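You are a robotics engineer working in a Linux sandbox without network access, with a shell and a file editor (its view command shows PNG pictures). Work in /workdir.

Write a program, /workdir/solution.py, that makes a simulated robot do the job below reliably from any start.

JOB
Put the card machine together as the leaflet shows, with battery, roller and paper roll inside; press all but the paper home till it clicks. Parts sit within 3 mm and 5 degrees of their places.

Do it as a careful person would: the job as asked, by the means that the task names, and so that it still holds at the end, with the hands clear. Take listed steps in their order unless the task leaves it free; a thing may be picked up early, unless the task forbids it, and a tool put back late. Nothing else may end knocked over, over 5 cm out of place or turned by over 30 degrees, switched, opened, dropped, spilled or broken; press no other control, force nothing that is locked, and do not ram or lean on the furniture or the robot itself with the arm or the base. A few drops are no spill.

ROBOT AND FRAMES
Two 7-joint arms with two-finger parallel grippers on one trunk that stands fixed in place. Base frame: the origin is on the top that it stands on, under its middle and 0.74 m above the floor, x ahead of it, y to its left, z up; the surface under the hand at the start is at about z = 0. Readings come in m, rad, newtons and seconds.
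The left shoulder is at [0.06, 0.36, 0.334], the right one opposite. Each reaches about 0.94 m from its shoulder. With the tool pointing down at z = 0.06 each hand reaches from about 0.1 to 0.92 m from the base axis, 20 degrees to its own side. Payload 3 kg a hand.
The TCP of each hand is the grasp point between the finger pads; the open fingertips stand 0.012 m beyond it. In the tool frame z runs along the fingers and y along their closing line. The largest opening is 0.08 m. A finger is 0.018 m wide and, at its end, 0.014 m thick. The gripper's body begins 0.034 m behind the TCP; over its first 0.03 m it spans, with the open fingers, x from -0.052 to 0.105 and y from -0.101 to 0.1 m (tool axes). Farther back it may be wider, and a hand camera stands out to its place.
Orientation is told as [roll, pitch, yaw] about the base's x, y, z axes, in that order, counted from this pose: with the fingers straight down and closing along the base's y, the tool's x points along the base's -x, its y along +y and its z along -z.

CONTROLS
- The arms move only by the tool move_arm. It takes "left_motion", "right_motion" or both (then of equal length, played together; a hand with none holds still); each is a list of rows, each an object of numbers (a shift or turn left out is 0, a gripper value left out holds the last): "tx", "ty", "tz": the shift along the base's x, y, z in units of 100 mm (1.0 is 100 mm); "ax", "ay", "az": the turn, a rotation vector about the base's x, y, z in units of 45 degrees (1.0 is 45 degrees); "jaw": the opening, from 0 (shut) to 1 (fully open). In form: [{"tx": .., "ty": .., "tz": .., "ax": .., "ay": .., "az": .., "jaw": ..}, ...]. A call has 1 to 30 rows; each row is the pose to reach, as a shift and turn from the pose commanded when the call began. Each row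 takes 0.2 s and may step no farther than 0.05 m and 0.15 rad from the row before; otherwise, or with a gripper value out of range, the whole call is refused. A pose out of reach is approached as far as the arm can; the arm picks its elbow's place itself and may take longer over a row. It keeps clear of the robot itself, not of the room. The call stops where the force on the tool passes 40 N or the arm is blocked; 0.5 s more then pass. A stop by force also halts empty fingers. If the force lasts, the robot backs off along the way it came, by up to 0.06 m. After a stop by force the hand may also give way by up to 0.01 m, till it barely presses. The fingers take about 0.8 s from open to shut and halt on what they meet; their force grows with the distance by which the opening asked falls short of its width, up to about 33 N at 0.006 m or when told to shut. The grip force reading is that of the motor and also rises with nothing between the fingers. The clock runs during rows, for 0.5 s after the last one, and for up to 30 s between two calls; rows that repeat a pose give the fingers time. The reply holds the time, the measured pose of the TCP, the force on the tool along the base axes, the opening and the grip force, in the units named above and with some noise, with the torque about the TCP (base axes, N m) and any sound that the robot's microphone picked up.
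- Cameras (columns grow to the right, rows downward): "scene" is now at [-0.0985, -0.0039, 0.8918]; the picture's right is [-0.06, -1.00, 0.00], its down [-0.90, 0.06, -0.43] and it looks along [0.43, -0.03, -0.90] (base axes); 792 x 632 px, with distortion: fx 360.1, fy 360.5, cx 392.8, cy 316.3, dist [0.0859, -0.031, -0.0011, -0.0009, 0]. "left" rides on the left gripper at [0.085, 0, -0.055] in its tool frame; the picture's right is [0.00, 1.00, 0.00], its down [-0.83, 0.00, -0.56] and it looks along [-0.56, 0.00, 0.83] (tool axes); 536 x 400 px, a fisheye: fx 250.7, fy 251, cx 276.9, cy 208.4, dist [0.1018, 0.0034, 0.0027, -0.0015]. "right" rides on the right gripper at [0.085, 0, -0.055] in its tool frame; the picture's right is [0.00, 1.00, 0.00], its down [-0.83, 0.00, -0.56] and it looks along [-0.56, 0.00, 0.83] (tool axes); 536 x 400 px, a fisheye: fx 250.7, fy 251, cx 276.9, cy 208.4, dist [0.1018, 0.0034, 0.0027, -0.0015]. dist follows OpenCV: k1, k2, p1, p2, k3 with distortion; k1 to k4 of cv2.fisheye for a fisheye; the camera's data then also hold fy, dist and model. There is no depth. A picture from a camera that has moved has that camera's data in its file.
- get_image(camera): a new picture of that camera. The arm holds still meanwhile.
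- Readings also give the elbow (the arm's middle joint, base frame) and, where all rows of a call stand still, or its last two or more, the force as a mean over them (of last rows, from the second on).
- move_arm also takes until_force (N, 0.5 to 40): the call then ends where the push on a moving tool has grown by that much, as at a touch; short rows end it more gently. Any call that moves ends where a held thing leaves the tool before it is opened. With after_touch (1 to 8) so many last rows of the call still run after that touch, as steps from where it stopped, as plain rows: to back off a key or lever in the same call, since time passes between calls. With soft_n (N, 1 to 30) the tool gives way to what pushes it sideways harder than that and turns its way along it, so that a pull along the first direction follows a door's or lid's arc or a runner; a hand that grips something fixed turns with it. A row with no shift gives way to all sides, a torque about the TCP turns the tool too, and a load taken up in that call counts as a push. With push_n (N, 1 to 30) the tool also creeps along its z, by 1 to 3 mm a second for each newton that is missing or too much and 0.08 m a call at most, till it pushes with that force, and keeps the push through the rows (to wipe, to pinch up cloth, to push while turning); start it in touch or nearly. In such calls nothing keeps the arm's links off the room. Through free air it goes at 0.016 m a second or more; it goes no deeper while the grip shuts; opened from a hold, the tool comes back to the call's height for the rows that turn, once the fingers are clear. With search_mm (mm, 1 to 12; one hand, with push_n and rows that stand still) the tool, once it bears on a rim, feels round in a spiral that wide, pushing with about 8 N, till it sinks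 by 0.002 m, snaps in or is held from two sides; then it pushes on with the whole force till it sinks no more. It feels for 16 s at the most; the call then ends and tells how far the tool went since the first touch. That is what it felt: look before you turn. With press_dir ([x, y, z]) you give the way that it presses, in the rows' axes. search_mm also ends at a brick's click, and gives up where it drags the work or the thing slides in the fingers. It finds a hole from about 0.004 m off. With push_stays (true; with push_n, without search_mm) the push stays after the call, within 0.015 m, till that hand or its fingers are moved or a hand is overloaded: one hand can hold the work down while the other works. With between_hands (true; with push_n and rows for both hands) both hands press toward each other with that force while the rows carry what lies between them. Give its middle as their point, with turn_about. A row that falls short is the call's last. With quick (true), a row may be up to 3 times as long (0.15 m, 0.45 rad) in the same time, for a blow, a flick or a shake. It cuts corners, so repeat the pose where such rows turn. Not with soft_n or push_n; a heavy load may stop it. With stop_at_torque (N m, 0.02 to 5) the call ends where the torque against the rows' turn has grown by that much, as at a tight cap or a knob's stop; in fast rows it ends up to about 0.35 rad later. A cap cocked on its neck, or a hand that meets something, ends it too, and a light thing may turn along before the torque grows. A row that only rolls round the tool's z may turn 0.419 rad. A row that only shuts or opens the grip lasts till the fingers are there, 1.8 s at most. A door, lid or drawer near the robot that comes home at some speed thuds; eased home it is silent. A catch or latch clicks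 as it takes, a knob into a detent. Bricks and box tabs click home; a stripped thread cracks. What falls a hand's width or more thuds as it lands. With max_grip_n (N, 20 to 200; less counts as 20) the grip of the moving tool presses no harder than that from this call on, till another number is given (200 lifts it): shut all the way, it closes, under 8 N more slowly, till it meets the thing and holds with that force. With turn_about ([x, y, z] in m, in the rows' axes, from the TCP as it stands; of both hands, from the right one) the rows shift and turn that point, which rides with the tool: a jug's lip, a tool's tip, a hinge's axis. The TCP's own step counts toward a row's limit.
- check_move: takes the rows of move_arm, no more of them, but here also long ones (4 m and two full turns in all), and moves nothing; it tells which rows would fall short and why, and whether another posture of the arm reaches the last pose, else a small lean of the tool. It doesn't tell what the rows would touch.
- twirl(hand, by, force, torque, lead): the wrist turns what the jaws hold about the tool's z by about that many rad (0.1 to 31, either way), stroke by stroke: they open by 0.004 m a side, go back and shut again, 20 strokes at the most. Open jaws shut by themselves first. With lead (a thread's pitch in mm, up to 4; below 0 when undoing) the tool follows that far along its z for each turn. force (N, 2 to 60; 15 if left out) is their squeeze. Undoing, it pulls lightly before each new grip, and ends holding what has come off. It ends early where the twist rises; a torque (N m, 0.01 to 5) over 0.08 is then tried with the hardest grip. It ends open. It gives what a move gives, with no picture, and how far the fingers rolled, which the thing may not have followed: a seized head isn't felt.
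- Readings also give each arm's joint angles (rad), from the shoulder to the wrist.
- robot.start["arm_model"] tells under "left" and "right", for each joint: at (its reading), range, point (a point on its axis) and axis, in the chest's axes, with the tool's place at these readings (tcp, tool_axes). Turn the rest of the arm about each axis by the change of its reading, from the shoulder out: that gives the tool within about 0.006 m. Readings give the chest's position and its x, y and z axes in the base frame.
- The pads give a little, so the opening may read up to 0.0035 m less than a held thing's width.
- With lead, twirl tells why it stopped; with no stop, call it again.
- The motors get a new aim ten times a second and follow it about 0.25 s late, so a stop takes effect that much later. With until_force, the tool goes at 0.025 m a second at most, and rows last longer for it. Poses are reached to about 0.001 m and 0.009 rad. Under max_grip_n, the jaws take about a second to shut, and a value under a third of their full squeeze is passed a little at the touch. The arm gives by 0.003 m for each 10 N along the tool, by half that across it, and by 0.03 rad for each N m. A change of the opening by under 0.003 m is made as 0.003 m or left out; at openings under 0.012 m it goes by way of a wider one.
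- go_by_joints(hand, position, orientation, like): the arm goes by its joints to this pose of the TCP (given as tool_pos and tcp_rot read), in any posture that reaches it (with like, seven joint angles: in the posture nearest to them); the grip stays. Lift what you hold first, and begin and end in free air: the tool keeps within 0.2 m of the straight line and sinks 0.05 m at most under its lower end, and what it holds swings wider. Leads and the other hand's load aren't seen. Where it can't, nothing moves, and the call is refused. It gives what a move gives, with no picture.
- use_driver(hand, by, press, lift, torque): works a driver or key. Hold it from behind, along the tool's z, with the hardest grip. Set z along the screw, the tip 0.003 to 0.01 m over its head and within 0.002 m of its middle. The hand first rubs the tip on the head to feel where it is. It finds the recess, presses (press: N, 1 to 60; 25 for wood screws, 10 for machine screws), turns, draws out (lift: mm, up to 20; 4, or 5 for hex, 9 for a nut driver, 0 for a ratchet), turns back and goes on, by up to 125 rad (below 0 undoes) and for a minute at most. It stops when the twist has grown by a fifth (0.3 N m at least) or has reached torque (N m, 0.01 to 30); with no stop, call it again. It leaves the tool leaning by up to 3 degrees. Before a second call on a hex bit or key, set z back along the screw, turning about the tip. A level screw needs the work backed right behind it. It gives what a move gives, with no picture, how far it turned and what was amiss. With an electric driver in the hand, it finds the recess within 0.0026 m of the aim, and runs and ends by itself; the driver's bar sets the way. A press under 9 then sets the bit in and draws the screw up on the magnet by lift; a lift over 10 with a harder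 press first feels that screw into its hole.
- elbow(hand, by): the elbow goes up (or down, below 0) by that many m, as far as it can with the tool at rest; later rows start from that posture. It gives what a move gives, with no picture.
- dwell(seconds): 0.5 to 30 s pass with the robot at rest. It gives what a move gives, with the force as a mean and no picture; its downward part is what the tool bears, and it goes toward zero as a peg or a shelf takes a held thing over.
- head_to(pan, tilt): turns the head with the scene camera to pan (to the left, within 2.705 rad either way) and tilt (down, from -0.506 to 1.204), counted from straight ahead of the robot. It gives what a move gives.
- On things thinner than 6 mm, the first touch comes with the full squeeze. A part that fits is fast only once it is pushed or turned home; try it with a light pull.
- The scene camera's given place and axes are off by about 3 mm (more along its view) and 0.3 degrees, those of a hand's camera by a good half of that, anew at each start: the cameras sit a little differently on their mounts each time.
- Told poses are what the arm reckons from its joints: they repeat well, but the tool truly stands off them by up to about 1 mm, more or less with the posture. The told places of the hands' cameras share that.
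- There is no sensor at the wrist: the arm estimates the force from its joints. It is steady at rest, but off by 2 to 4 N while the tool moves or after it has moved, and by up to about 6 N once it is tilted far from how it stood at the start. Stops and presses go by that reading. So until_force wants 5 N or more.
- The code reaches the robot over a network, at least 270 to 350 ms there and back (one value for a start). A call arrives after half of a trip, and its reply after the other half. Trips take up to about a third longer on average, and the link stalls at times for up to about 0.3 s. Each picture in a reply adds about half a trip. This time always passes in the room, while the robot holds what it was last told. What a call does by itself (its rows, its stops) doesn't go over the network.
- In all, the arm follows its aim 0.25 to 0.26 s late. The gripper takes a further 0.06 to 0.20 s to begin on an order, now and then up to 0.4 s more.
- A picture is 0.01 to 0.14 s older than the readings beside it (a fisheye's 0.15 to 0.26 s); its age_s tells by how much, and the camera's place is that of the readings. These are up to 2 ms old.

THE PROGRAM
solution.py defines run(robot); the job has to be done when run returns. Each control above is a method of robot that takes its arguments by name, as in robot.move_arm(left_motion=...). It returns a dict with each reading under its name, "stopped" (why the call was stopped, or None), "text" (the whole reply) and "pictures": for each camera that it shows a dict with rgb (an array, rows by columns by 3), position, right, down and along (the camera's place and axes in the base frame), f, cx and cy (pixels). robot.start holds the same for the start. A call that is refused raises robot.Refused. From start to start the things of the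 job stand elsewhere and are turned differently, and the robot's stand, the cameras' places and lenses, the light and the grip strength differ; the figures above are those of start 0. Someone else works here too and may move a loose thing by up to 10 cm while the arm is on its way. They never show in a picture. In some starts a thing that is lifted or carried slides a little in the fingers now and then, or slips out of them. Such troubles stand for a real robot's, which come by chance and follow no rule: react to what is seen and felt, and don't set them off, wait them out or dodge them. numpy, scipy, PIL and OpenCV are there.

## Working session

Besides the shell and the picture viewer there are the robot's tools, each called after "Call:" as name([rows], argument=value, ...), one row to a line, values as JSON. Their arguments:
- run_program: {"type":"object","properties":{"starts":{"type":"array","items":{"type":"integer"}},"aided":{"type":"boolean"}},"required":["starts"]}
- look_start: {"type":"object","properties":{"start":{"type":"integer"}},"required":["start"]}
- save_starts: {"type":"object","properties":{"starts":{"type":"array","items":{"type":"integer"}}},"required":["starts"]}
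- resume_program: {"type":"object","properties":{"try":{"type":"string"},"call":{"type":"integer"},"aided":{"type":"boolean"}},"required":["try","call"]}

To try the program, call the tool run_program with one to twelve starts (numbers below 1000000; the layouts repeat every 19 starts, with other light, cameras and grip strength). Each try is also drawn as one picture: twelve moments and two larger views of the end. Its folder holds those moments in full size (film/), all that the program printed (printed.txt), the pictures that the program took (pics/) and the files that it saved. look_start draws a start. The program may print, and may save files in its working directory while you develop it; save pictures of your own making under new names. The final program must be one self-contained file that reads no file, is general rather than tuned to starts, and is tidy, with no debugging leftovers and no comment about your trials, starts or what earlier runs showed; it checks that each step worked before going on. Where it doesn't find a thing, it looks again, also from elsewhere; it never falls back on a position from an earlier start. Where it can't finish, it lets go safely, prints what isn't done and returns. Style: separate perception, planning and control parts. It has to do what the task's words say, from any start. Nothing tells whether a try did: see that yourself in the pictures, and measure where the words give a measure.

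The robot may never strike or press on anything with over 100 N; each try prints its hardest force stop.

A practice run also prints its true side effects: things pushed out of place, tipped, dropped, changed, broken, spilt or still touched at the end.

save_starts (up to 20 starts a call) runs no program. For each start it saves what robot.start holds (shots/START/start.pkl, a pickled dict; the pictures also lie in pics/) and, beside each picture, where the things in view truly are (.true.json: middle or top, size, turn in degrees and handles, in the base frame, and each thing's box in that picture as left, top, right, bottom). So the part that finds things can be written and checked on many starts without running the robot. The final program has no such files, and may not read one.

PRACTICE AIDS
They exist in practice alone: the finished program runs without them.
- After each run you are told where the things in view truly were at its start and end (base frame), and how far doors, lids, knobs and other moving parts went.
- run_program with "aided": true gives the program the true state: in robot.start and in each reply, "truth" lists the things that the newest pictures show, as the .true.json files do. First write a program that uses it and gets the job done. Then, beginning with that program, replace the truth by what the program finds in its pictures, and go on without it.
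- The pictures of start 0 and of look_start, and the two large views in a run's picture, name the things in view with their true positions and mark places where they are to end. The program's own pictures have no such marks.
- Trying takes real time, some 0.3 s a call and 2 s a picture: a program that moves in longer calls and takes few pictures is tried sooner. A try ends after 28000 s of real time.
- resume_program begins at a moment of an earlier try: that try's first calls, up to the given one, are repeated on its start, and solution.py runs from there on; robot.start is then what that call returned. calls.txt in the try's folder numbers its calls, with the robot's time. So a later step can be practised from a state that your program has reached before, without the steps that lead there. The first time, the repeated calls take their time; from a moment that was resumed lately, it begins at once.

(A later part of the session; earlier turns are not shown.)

View /workdir/v/z0.png

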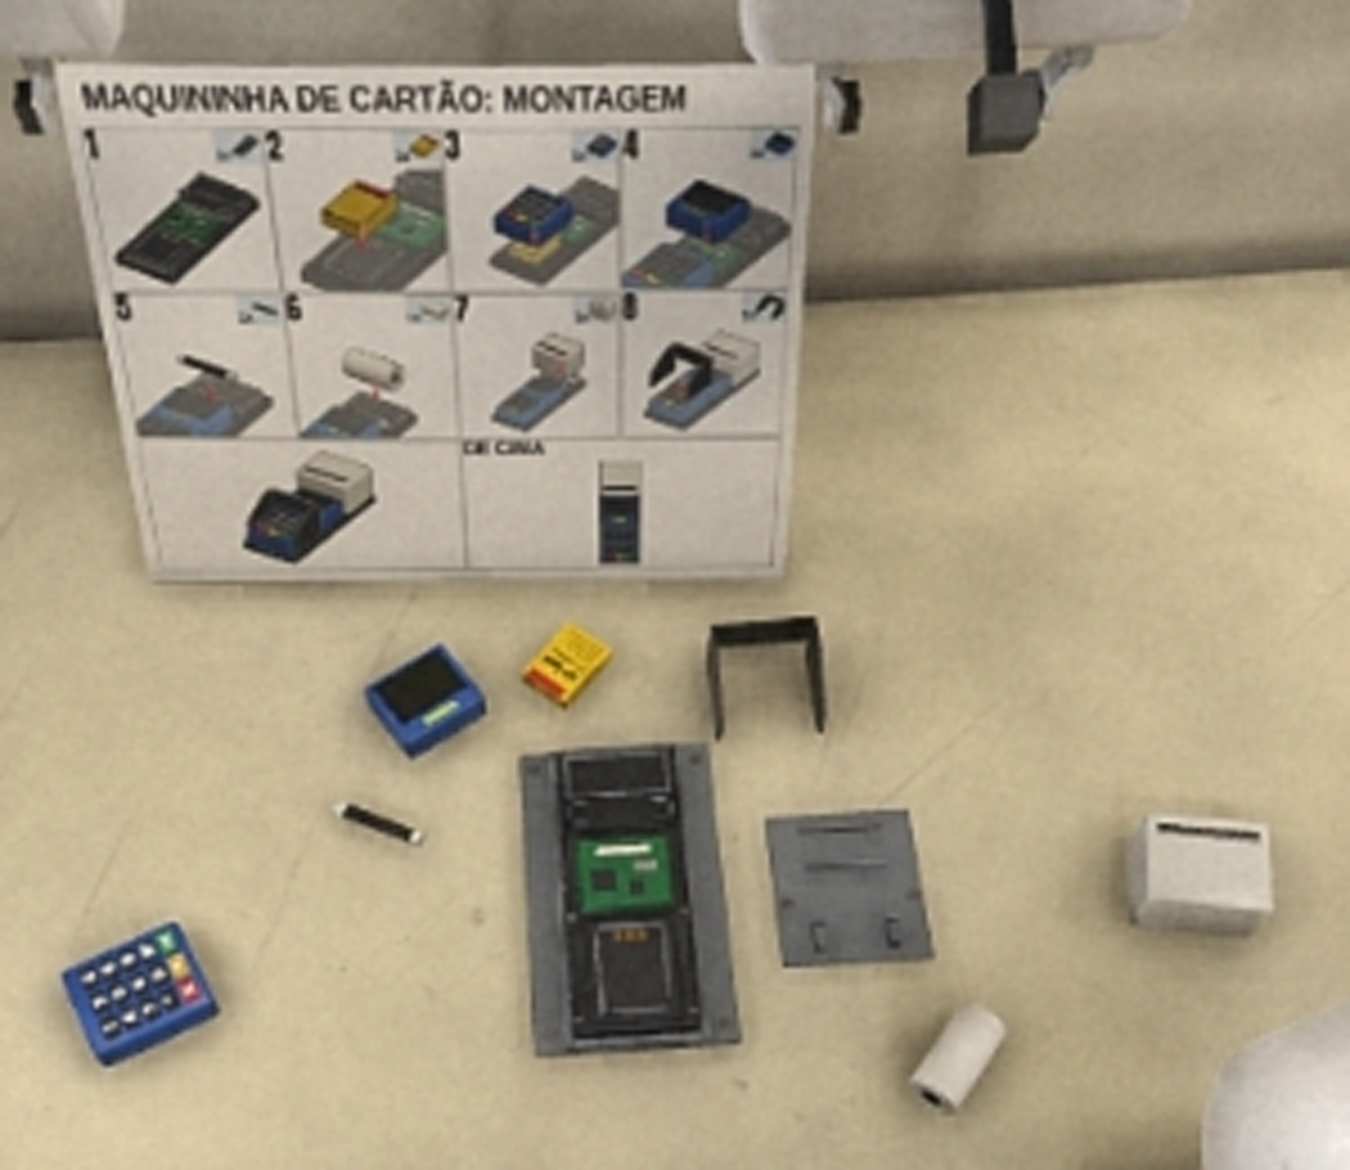

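View /workdir/v/sc0.png

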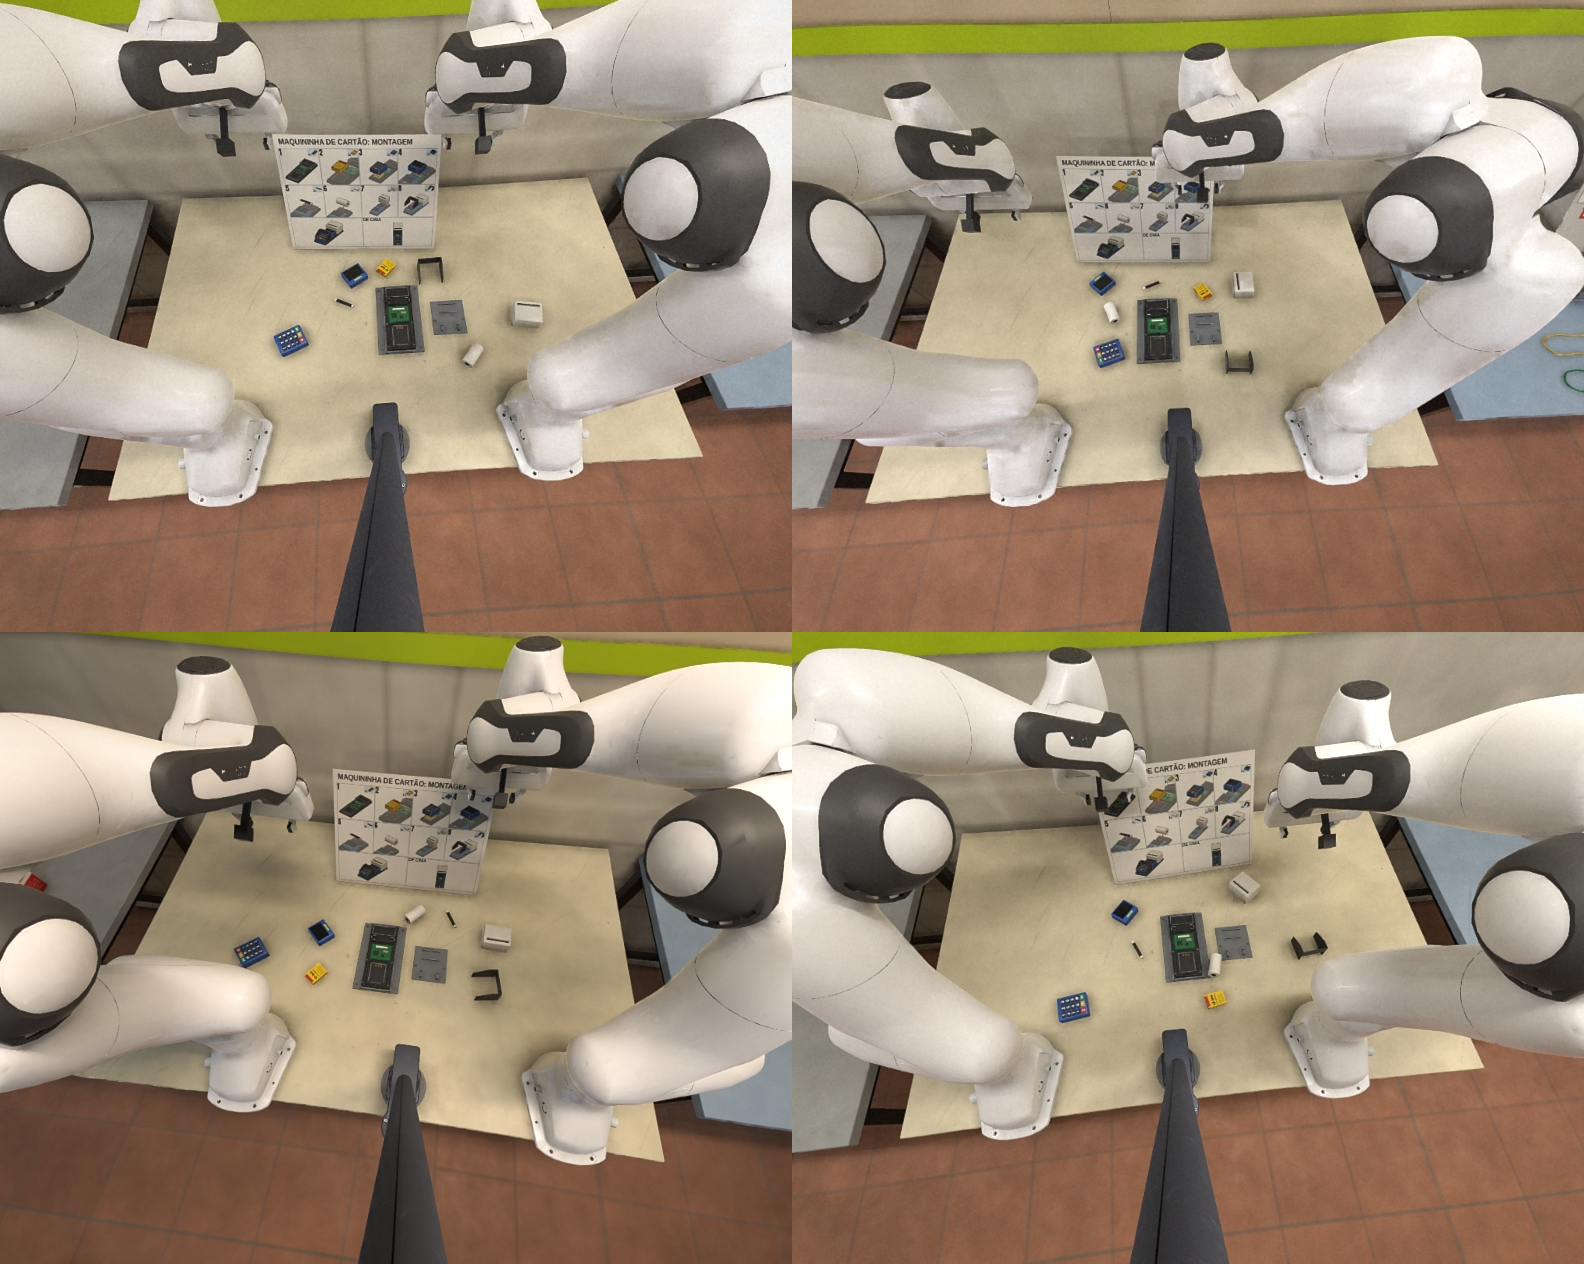

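View /workdir/v/sc1.png

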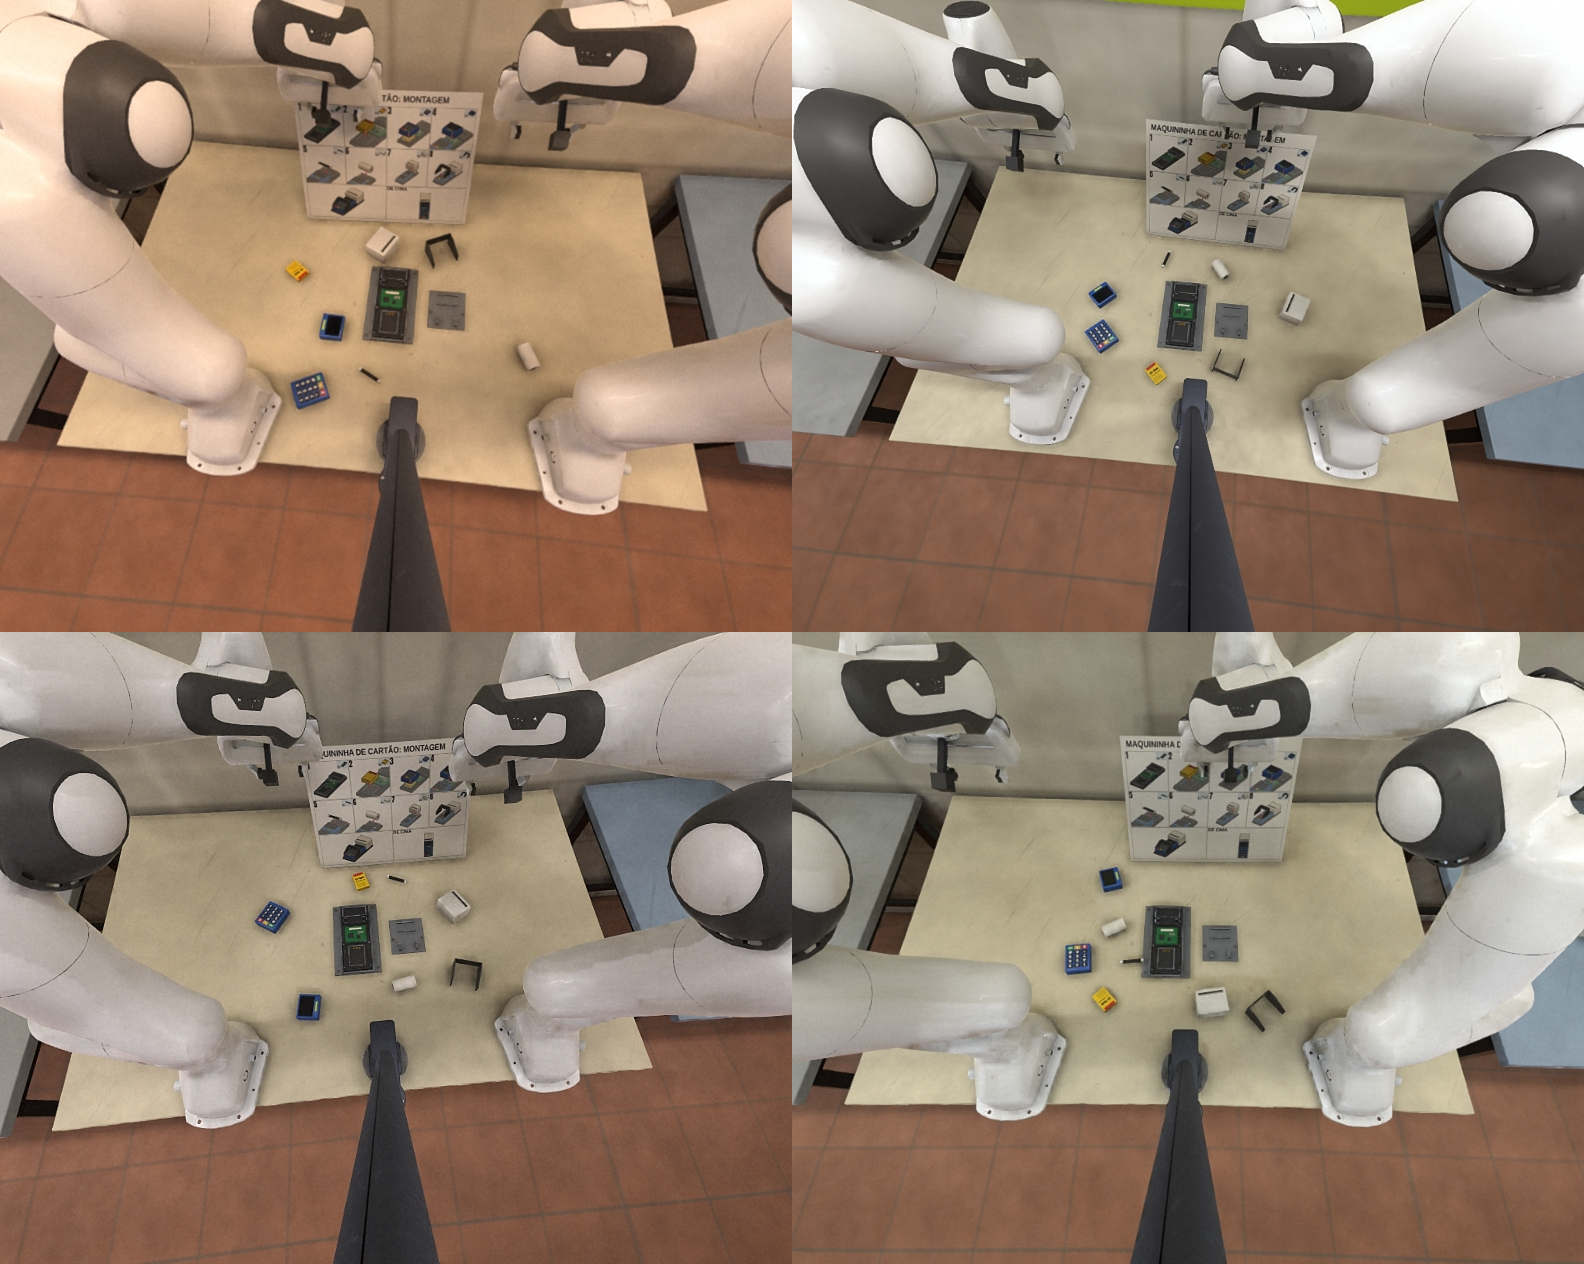

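View /workdir/v/sc2.png

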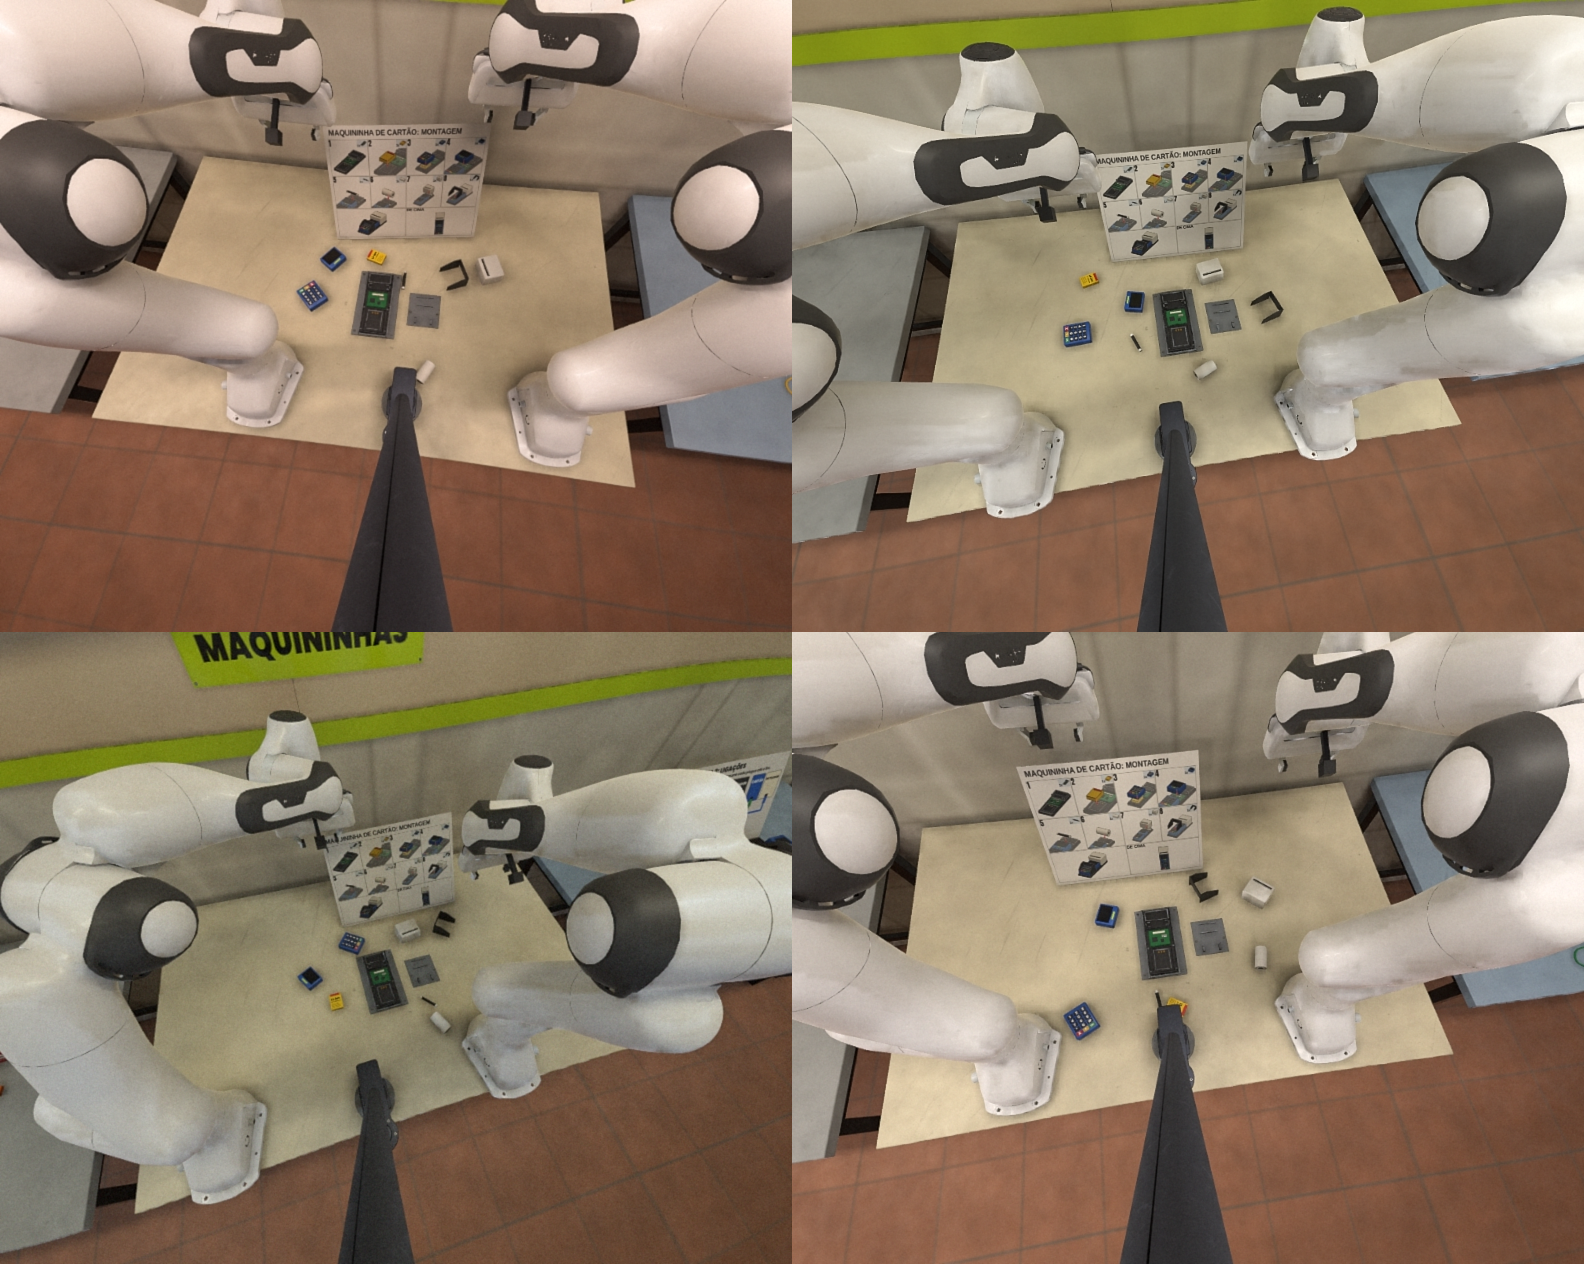

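View /workdir/v/sc3.png

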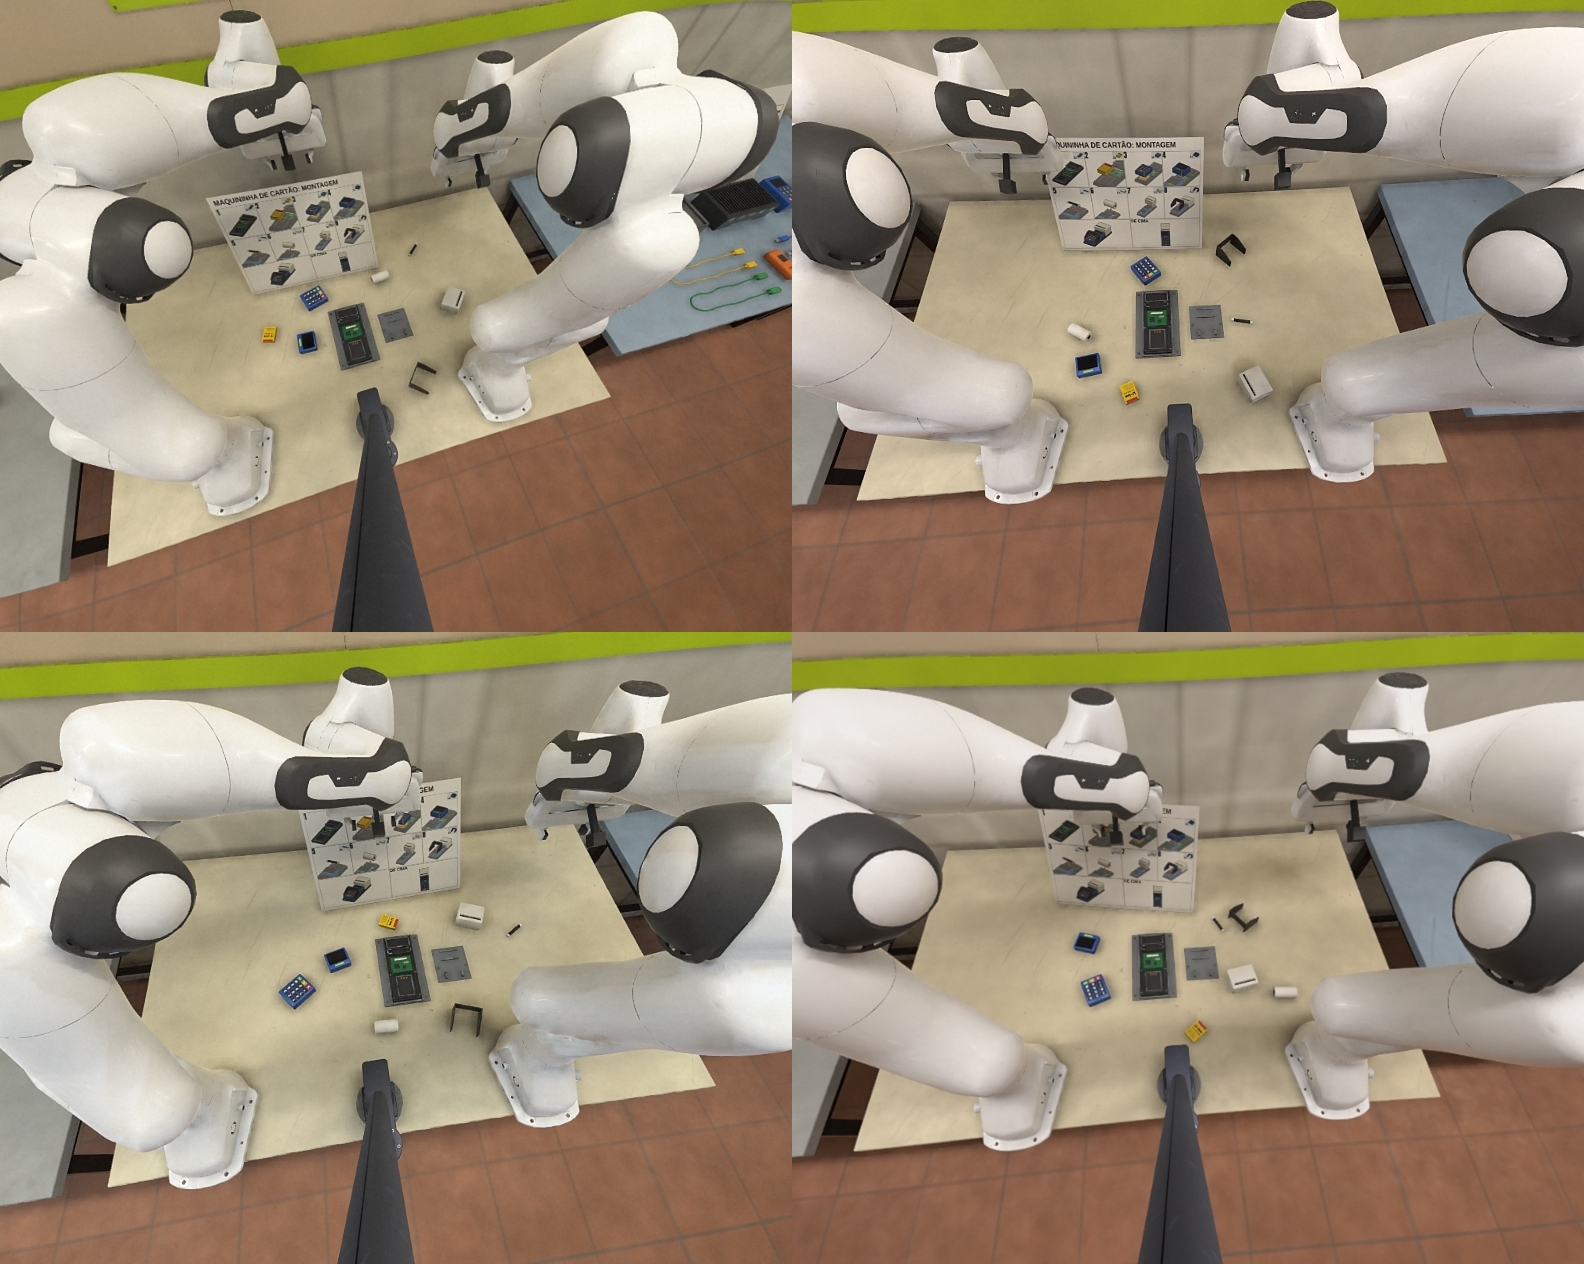

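View /workdir/v/sc4.png

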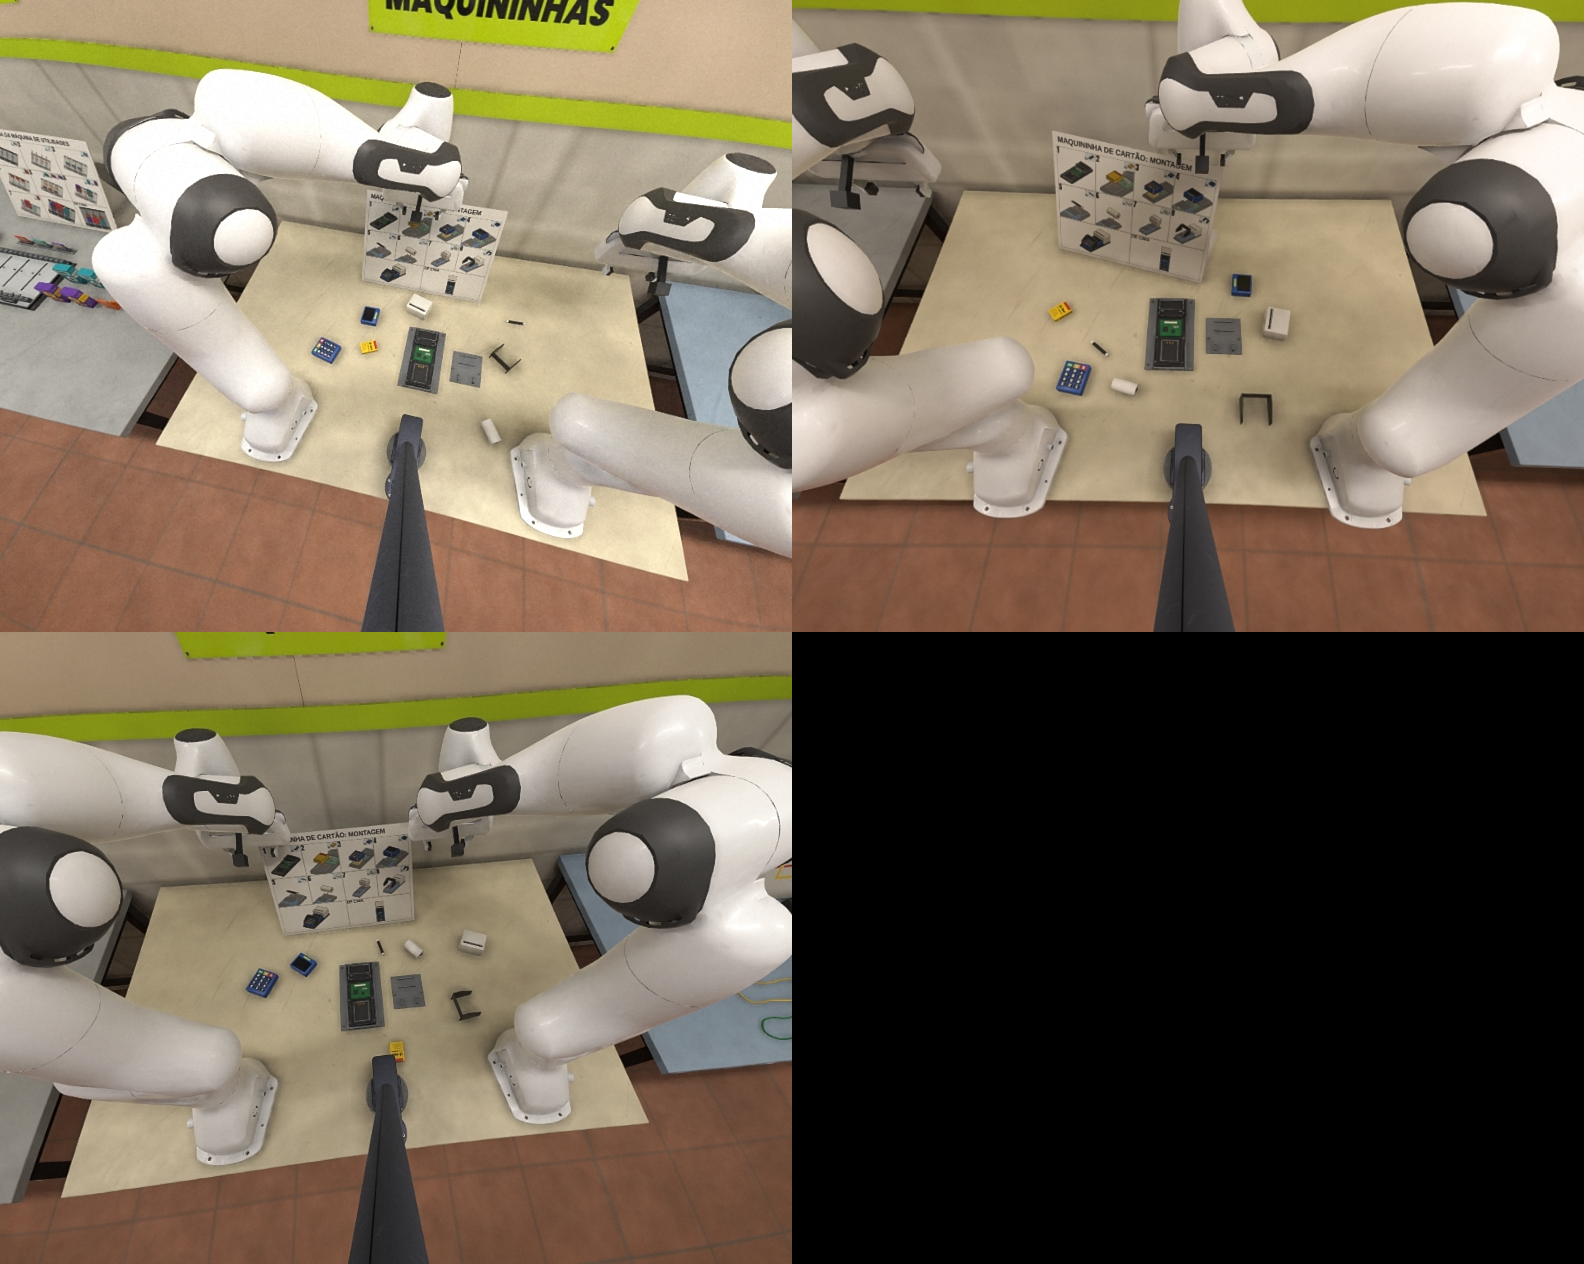

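```bash
cd /workdir; mkdir -p dev; cat > dev/xlib.py <<'EOF'
import numpy as np, pickle, cv2
from scipy.spatial.transform import Rotation as Rot
R0=np.diag([-1.,1.,-1.])
CAM=np.array([0.085,0,-0.055])
def rpy2R(r): return Rot.from_euler('xyz',r).as_matrix()@R0
def R2rpy(R): return Rot.from_matrix(R@R0).as_euler('xyz')
def toolR(yaw,pitch=0.,roll=0.): return rpy2R([roll,pitch,yaw])
class X:
    def __init__(s,robot):
        s.r=robot; s.last=robot.start; s.log=[]; s.truth={}
        s.note(robot.start)
    def note(s,rep):
        s.last=rep if 'left_tool_pos' in rep else s.last
        tr=rep.get('truth')
        if tr:
            for t in (tr['things'] if isinstance(tr,dict) else tr): s.truth[t['name']]=t
        return rep
    def pose(s,h): return np.array(s.last[h+'_tool_pos']),rpy2R(s.last[h+'_tcp_rot'])
    def rows(s,h,p,R=None,jaw=None,step=0.045,rstep=0.14,hold=0):
        p0,Ra=s.pose(h); d=np.array(p)-p0
        rv=np.zeros(3) if R is None else Rot.from_matrix(R@Ra.T).as_rotvec()
        n=int(max(1,np.ceil(np.linalg.norm(d)/step),np.ceil(np.linalg.norm(rv)/rstep)))
        rows=[]
        for i in list(range(1,n+1))+[n]*hold:
            a=i/n; r=dict(zip(('tx','ty','tz','ax','ay','az'),[float(v) for v in (*(d*a*10),*(rv*a*4/np.pi))]))
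            if jaw is not None: r['jaw']=jaw
            rows.append(r)
        return rows
    def go(s,h,p,R=None,jaw=None,step=0.045,hold=0,**kw):
        for k in range(4):
            rows=s.rows(h,p,R,jaw,step,hold=hold)
            rep=s.note(s.r.move_arm(**{h+'_motion':rows[:30]},**kw))
            if rep['stopped']: print('stopped',rep['stopped']); break
            if len(rows)<=30: break
        return rep
    def pic(s,c,tag):
        rep=s.note(s.r.get_image(camera=c))
        p=rep['pictures'][c]
        s.log.append(dict(tag=tag,cam=c,pic=p,state={k:v for k,v in s.last.items() if k not in('pictures',)},truth=dict(s.truth)))
        return p
    def look(s,h,target,yaw,pitch,dist,tag,off=0.):
        R=toolR(yaw,pitch)
        a=0.597+off
        ax=R@np.array([-np.sin(a),0,np.cos(a)])
        p=np.array(target)-ax*dist-R@CAM
        s.go(h,p,R,hold=1); print(tag,'want',p.round(3),'got',s.last[h+'_tool_pos'],s.last[h+'_tcp_rot'],s.last[h+'_joint angles'])
        return s.pic(h,tag)
    def save(s): pickle.dump(s.log,open('log.pkl','wb'))
EOF
cat dev/xlib.py > solution.py; cat >> solution.py <<'EOF'
def run(robot):
    x=X(robot)
    print(robot.start.get('truth'))
    print([a for a in dir(robot) if not a.startswith('_')])
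    rep=x.go('left',[0.40,0.36,0.33],toolR(0))
    print(rep['text']); print(rep.keys(), rep['pictures'].keys())
    x.go('right',[0.40,-0.1,0.33],toolR(0))
    rep=robot.get_image(camera='right'); print(rep['text'],rep.keys())
    rep=robot.check_move(right_motion=[dict(tx=-3,ty=1,tz=-3)]); print(rep['text'],rep.keys())
    for i,y in enumerate([0.19,0.09,-0.02,-0.12]):
        x.look('right',[0.67,y,0.19],0,-0.45,0.16,f'leafA{i}')
    for i,y in enumerate([-0.12,-0.02,0.09,0.19]):
        x.look('right',[0.63,y,0.12],0,-0.45,0.16,f'leafB{i}')
    for i,y in enumerate([0.13,-0.08]):
        x.look('right',[0.59,y,0.05],0,-0.3,0.16,f'leafC{i}')
    x.go('right',[0.40,-0.05,0.2],toolR(0))
    x.look('right',[0.321,-0.05,0.02],0,0.597,0.2,'bodytop')
    for i,xx in enumerate([0.26,0.32,0.38]):
        x.look('right',[xx,-0.05,0.02],0,0.597,0.135,f'bodytop{i}')
    for i,xx in enumerate([0.26,0.32,0.38]):
        x.look('right',[xx,-0.05,0.02],0,0.0,0.13,f'bodyobl{i}')
    for i,xx in enumerate([0.38,0.32,0.26]):
        x.look('right',[xx,-0.05,0.02],1.57,-0.3,0.115,f'bodyside{i}')
    x.look('right',[0.32,-0.18,0.0],1.57,0,0.15,f'plate')
    x.save()
EOF
```

```text
(no output)
```

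Call:
run_program(starts=[0], aided=true)

```text
start 0: the program ran to its end; ended at 55 s after 47 calls; force stops 0; side effects: none; picture: runs/002_start0/film.png
truly, at the start (base frame, m): thermal paper roll middle [0.2, -0.23, 0.015], turned 141.0 degrees; card machine battery middle [0.486, -0.025, 0.006], turned 48.0 degrees; card machine keypad middle [0.274, 0.236, 0.011], turned 24.0 degrees; card machine screen middle [0.463, 0.067, 0.01], turned -58.0 degrees; printer roller middle [0.379, 0.098, 0.004], turned -117.0 degrees; printer cover middle [0.303, -0.388, 0.02], turned 79.0 degrees; privacy shield middle [0.456, -0.149, 0.022], turned -89.0 degrees; leaflet middle [0.654, 0.031, 0.133], turned -93.0 degrees; card machine body middle [0.321, -0.05, 0.017], turned -90.0 degrees
truly, at the end (base frame, m): thermal paper roll middle [0.2, -0.23, 0.015], turned 141.0 degrees; card machine battery middle [0.486, -0.025, 0.006], turned 48.0 degrees; card machine keypad middle [0.274, 0.236, 0.011], turned 24.0 degrees; card machine screen middle [0.463, 0.067, 0.01], turned -58.0 degrees; printer roller middle [0.379, 0.098, 0.004], turned -117.0 degrees; printer cover middle [0.303, -0.388, 0.02], turned 79.0 degrees; privacy shield middle [0.456, -0.149, 0.022], turned -89.0 degrees; card machine body middle [0.321, -0.05, 0.017], turned -90.0 degrees; leaflet middle [0.654, 0.031, 0.133], turned -93.0 degrees

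leafA3 want [ 0.632 -0.12   0.257] got [0.6315, -0.121, 0.2572] [-0.007, -0.447, 0.0] [0.192, 0.168, 0.206, 2.192, -0.525, 0.419, 0.831]
leafB0 want [ 0.592 -0.12   0.187] got [0.5921, -0.1201, 0.1873] [0.003, -0.45, -0.004] [0.265, 0.223, 0.115, 2.311, -0.789, 0.26, 1.108]
leafB1 want [ 0.592 -0.02   0.187] got [0.5918, -0.019, 0.1874] [0.0, -0.447, 0.004] [0.405, 0.339, 0.162, 2.121, -0.778, 0.405, 1.225]
leafB2 want [0.592 0.09  0.187] got [0.5922, 0.0892, 0.1881] [-0.003, -0.454, 0.004] [0.55, 0.506, 0.194, 1.843, -0.756, 0.574, 1.3]
leafB3 want [0.592 0.19  0.187] got [0.5917, 0.1899, 0.1875] [0.005, -0.448, -0.002] [0.656, 0.717, 0.244, 1.491, -0.733, 0.757, 1.314]
leafC0 want [0.562 0.13  0.122] got [0.5625, 0.1299, 0.1225] [-0.003, -0.305, -0.004] [0.553, 0.674, 0.274, 1.73, -0.67, 0.639, 1.276]
leafC1 want [ 0.562 -0.08   0.122] got [0.5625, -0.0799, 0.1223] [0.0, -0.295, -0.002] [0.239, 0.37, 0.236, 2.258, -0.709, 0.326, 1.103]
bodytop want [ 0.36  -0.05   0.127] got [0.3609, -0.0504, 0.1272] [0.007, 0.599, 0.008] [0.145, 0.307, 0.522, 2.293, 0.244, 1.072, 0.506]
bodytop0 want [ 0.299 -0.05   0.062] got [0.2991, -0.0495, 0.0613] [-0.004, 0.597, 0.002] [0.206, 0.391, 0.538, 2.44, 0.267, 0.833, 0.525]
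bodytop1 want [ 0.359 -0.05   0.062] got [0.3594, -0.0505, 0.0613] [-0.004, 0.597, -0.007] [0.195, 0.469, 0.468, 2.283, 0.19, 0.925, 0.522]
bodytop2 want [ 0.419 -0.05   0.062] got [0.4197, -0.0496, 0.0622] [0.005, 0.597, 0.005] [0.164, 0.565, 0.442, 2.101, 0.113, 1.025, 0.517]
bodyobl0 want [ 0.272 -0.05   0.073] got [0.2717, -0.0504, 0.0723] [0.004, 0.002, -0.007] [0.552, 0.145, 0.365, 2.787, -0.218, 0.222, 1.133]
bodyobl1 want [ 0.332 -0.05   0.073] got [0.332, -0.0494, 0.0728] [-0.007, -0.003, 0.006] [0.496, 0.209, 0.307, 2.667, -0.251, 0.286, 1.031]
bodyobl2 want [ 0.392 -0.05   0.073] got [0.3923, -0.0505, 0.0722] [0.002, 0.002, -0.003] [0.428, 0.286, 0.281, 2.538, -0.234, 0.339, 0.923]
bodyside0 want [ 0.38  -0.042  0.064] got [0.3797, -0.0416, 0.0645] [0.002, -0.302, 1.573] [-0.168, 0.468, 0.702, 2.608, -0.696, 0.037, -0.421]
bodyside1 want [ 0.32  -0.042  0.064] got [0.3198, -0.0434, 0.0647] [0.002, -0.302, 1.569] [0.028, 0.361, 0.581, 2.744, -0.696, -0.094, -0.309]
bodyside2 want [ 0.26  -0.042  0.064] got [0.2606, -0.0418, 0.064] [-0.005, -0.295, 1.571] [0.384, 0.272, 0.377, 2.868, -0.564, -0.215, -0.267]
plate want [ 0.32  -0.179  0.069] got [0.319, -0.1802, 0.0686] [0.005, -0.002, 1.567] [-0.581, 0.12, 1.014, 2.936, -0.6, 0.176, -0.545]
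```

```bash
cd /workdir; ls runs/002_start0 runs/002_start0/pics | head -80; head -c 6000 runs/002_start0/printed.txt; head -20 runs/002_start0/calls.txt
```

```text
runs/002_start0:
calls.txt
film
film.png
log.pkl
pics
printed.txt
solution.py

runs/002_start0/pics:
000_left.json
000_left.png
000_right.json
000_right.png
000_scene.json
000_scene.png
003_right.json
003_right.png
007_right.json
007_right.png
009_right.json
009_right.png
012_right.json
012_right.png
014_right.json
014_right.png
016_right.json
016_right.png
019_right.json
019_right.png
021_right.json
021_right.png
024_right.json
024_right.png
026_right.json
026_right.png
028_right.json
028_right.png
032_right.json
032_right.png
034_right.json
034_right.png
037_right.json
037_right.png
039_right.json
039_right.png
041_right.json
041_right.png
044_right.json
044_right.png
046_right.json
046_right.png
049_right.json
049_right.png
051_right.json
051_right.png
053_right.json
053_right.png
056_right.json
056_right.png
[{'name': 'thermal paper roll', 'centre': [0.2, -0.23, 0.015], 'size': [0.057, 0.03, 0.03], 'yaw': 141.0, 'tilt': 0, 'foot_top_z': [0.0, 0.03]}, {'name': 'card machine battery', 'centre': [0.486, -0.025, 0.006], 'size': [0.036, 0.05, 0.012], 'yaw': 48.0, 'tilt': 0, 'foot_top_z': [0.0, 0.012]}, {'name': 'card machine keypad', 'centre': [0.274, 0.236, 0.011], 'size': [0.06, 0.072, 0.022], 'yaw': 24.0, 'tilt': 0, 'foot_top_z': [0.0, 0.022]}, {'name': 'card machine screen', 'centre': [0.463, 0.067, 0.01], 'size': [0.06, 0.052, 0.02], 'yaw': -58.0, 'tilt': 0, 'foot_top_z': [0.0, 0.02]}, {'name': 'printer roller', 'centre': [0.379, 0.098, 0.004], 'size': [0.058, 0.009, 0.009], 'yaw': -117.0, 'tilt': 0, 'foot_top_z': [0.0, 0.009]}, {'name': 'printer cover', 'centre': [0.303, -0.388, 0.02], 'size': [0.071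, 0.058, 0.04], 'yaw': 79.0, 'tilt': 0, 'foot_top_z': [0.0, 0.04]}, {'name': 'privacy shield', 'centre': [0.456, -0.149, 0.022], 'size': [0.067, 0.06, 0.044], 'yaw': -89.0, 'tilt': 0, 'foot_top_z': [0.0, 0.044]}, {'name': 'leaflet', 'centre': [0.654, 0.031, 0.133], 'size': [0.42, 0.193, 0.265], 'yaw': -93.0, 'tilt': 0, 'foot_top_z': [0.0, 0.265]}, {'name': 'card machine body', 'centre': [0.321, -0.05, 0.017], 'size': [0.072, 0.186, 0.021], 'yaw': -90.0, 'tilt': 0, 'foot_top_z': [0.006, 0.027]}]
['Refused', 'start']
t: 1.9
left_tool_pos: [0.3996, 0.3596, 0.3294]
left_tcp_rot: [0.0, 0.004, 0.001]
left_contact_force: [0.3, 0.2, 0.8]
left_ft_torque: [0.09, -0.05, 0.05]
left_finger_gap: 0.08
left_finger_force: 0.0
left_joint angles: [0.04, -0.66, -0.037, 2.691, -0.024, 1.11, 0.024]
left_elbow: [-0.068, 0.3682, 0.634]
right_tool_pos: [0.5827, -0.2189, 0.3309]
right_tcp_rot: [0.0, 0.0, 0.0]
right_contact_force: [1.5, 0.3, 1.1]
right_ft_torque: [0.0, 0.16, -0.06]
right_finger_gap: 0.08
right_finger_force: 0.0
right_joint angles: [0.183, -0.016, 0.08, 2.091, 0.002, 1.066, 0.262]
right_elbow: [0.1348, -0.339, 0.6511]
left joints allow a turn about the tool's z of: [4.538, -2.967]
chest position: [0.0001, 0.0, 0.3339]
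chest axes: [[1.0, 0.0002, 0.0], [-0.0002, 1.0, 0.0], [0.0, 0.0, 1.0]]
head pan, tilt: [-0.065, 1.122]
dict_keys(['stopped', 'text', 't', 'left_tool_pos', 'left_tcp_rot', 'left_contact_force', 'left_ft_torque', 'left_finger_gap', 'left_finger_force', 'left_joint angles', 'left_elbow', 'right_tool_pos', 'right_tcp_rot', 'right_contact_force', 'right_ft_torque', 'right_finger_gap', 'right_finger_force', 'right_joint angles', 'right_elbow', "left joints allow a turn about the tool's z of", 'chest position', 'chest axes', 'head pan, tilt', 'truth', 'pictures']) dict_keys([])
taken dict_keys(['stopped', 'text', 'taken', 'truth', 'pictures'])
right hand would fall short: row 1 (row 1: the arm would meet the robot's body; short by 0.035 m and 0.0 rad; no clear posture reaches the last pose from here; it does with the tool turned by [-0.367, 0.367, 0.0] rad about the base axes) dict_keys(['stopped', 'text', 'right hand would fall short', 'truth', 'pictures'])
leafA0 want [0.632 0.19  0.257] got [0.6317, 0.1896, 0.2572] [0.0, -0.443, -0.004] [0.623, 0.726, 0.278, 1.306, -0.651, 0.908, 1.159]
leafA1 want [0.632 0.09  0.257] got [0.632, 0.0898, 0.2584] [0.003, -0.454, 0.007] [0.475, 0.485, 0.264, 1.702, -0.646, 0.702, 1.127]
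leafA2 want [ 0.632 -0.02   0.257] got [0.6325, -0.0187, 0.257] [0.002, -0.454, -0.003] [0.328, 0.302, 0.237, 1.991, -0.607, 0.538, 1.021]
leafA3 want [ 0.632 -0.12   0.257] got [0.6315, -0.121, 0.2572] [-0.007, -0.447, 0.0] [0.192, 0.168, 0.206, 2.192, -0.525, 0.419, 0.831]
leafB0 want [ 0.592 -0.12   0.187] got [0.5921, -0.1201, 0.1873] [0.003, -0.45, -0.004] [0.265, 0.223, 0.115, 2.311, -0.789, 0.26, 1.108]
leafB1 want [ 0.592 -0.02   0.187] got [0.5918, -0.019, 0.1874] [0.0, -0.447, 0.004] [0.405, 0.339, 0.162, 2.121, -0.778, 0.405, 1.225]
leafB2 want [0.592 0.09  0.187] got [0.5922, 0.0892, 0.1881] [-0.003, -0.454, 0.004] [0.55, 0.506, 0.194, 1.843, -0.756, 0.574, 1.3]
leafB3 want [0.592 0.19  0.187] got [0.5917, 0.1899, 0.1875] [0.005, -0.448, -0.002] [0.656, 0.717, 0.244, 1.491, -0.733, 0.757, 1.314]
leafC0 want [0.562 0.13  0.122] got [0.5625, 0.1299, 0.1225] [-0.003, -0.305, -0.004] [0.553, 0.674, 0.274, 1.73, -0.67, 0.639, 1.276]
leafC1 want [ 0.562 -0.08   0.122] got [0.5625, -0.0799, 0.1223] [0.0, -0.295, -0.002] [0.239, 0.37, 0.236, 2.258, -0.709, 0.326, 1.103]
bodytop want [ 0.36  -0.05   0.127] got [0.3609, -0.0504, 0.1272] [0.007, 0.599, 0.008] [0.145, 0.307, 0.522, 2.293, 0.244, 1.072, 0.506]
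bodytop0 want [ 0.299 -0.05   0.062] got [0.2991, -0.0495, 0.0613] [-0.004, 0.597, 0.002] [0.206, 0.391, 0.538, 2.44, 0.267, 0.833, 0.525]
bodytop1 want [ 0.359 -0.05   0.062] got [0.3594, -0.0505, 0.0613] [-0.004, 0.597, -0.007] [0.195, 0.469, 0.468, 2.283, 0.19, 0.925, 0.522]
bodytop2 want [ 0.419 -0.05   0.062] got [0.4197, -0.0496, 0.0622] [0.005, 0.597, 0.005] [0.164, 0.565, 0.442, 2.101, 0.113, 1.025, 0.517]
bodyobl0 want [ 0.272 -0.05   0.073] got [0.2717, -0.0504, 0.0723] [0.004, 0.002, -0.007] [0.552, 0.145, 0.365, 2.787, -0.218, 0.222, 1.133]
bodyobl1 want [ 0.332 -0.05   0.073] got [0.332, -0.0494, 0.0728] [-0.007, -0.003, 0.006] [0.496, 0.209, 0.307, 2.667, -0.251, 0.286, 1.031]
bodyobl2 want [ 0.392 -0.05   0.073] got [0.3923, -0.0505, 0.0722] [0.002, 0.002, -0.003] [0.428, 0.286, 0.281, 2.538, -0.234, 0.339, 0.923]
bodyside0 want [ 0.38  -0.042  0.064] got [0.3797, -0.0416, 0.0645] [0.002, -0.302, 1.573] [-0.168, 0.468, 0.702, 2.608, -0.696, 0.037, -0.421]
bodyside1 want [ 0.32  -0.042  0.064] got [0.3198, -0.0434, 0.0647] [0.002, -0.302, 1.569] [0.028, 0.361, 0.581, 2.744, -0.696, -0.094, -0.309]
bodyside2 want [ 0.26  -0.042  0.064] got [0.2606, -0.0418, 0.064] [-0.005, -0.295, 1.571] [0.384, 0.272, 0.377, 2.868, -0.564, -0.215, -0.267]
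plate want [ 0.32  -0.179  0.069] got [0.319, -0.1802, 0.0686] [0.005, -0.002, 1.567] [-0.581, 0.12, 1.014, 2.936, -0.6, 0.176, -0.545]
1 1.9 s move_arm
2 3.8 s move_arm
3 4.2 s get_image
4 4.6 s check_move
5 7.6 s move_arm
6 7.9 s get_image
7 9.8 s move_arm
8 10.1 s get_image
9 12.7 s move_arm
10 13.0 s get_image
11 15.5 s move_arm
12 15.8 s get_image
13 17.4 s move_arm
14 17.7 s get_image
15 19.5 s move_arm
16 19.8 s get_image
17 21.7 s move_arm
18 22.0 s get_image
19 23.8 s move_arm
20 24.1 s get_image
```

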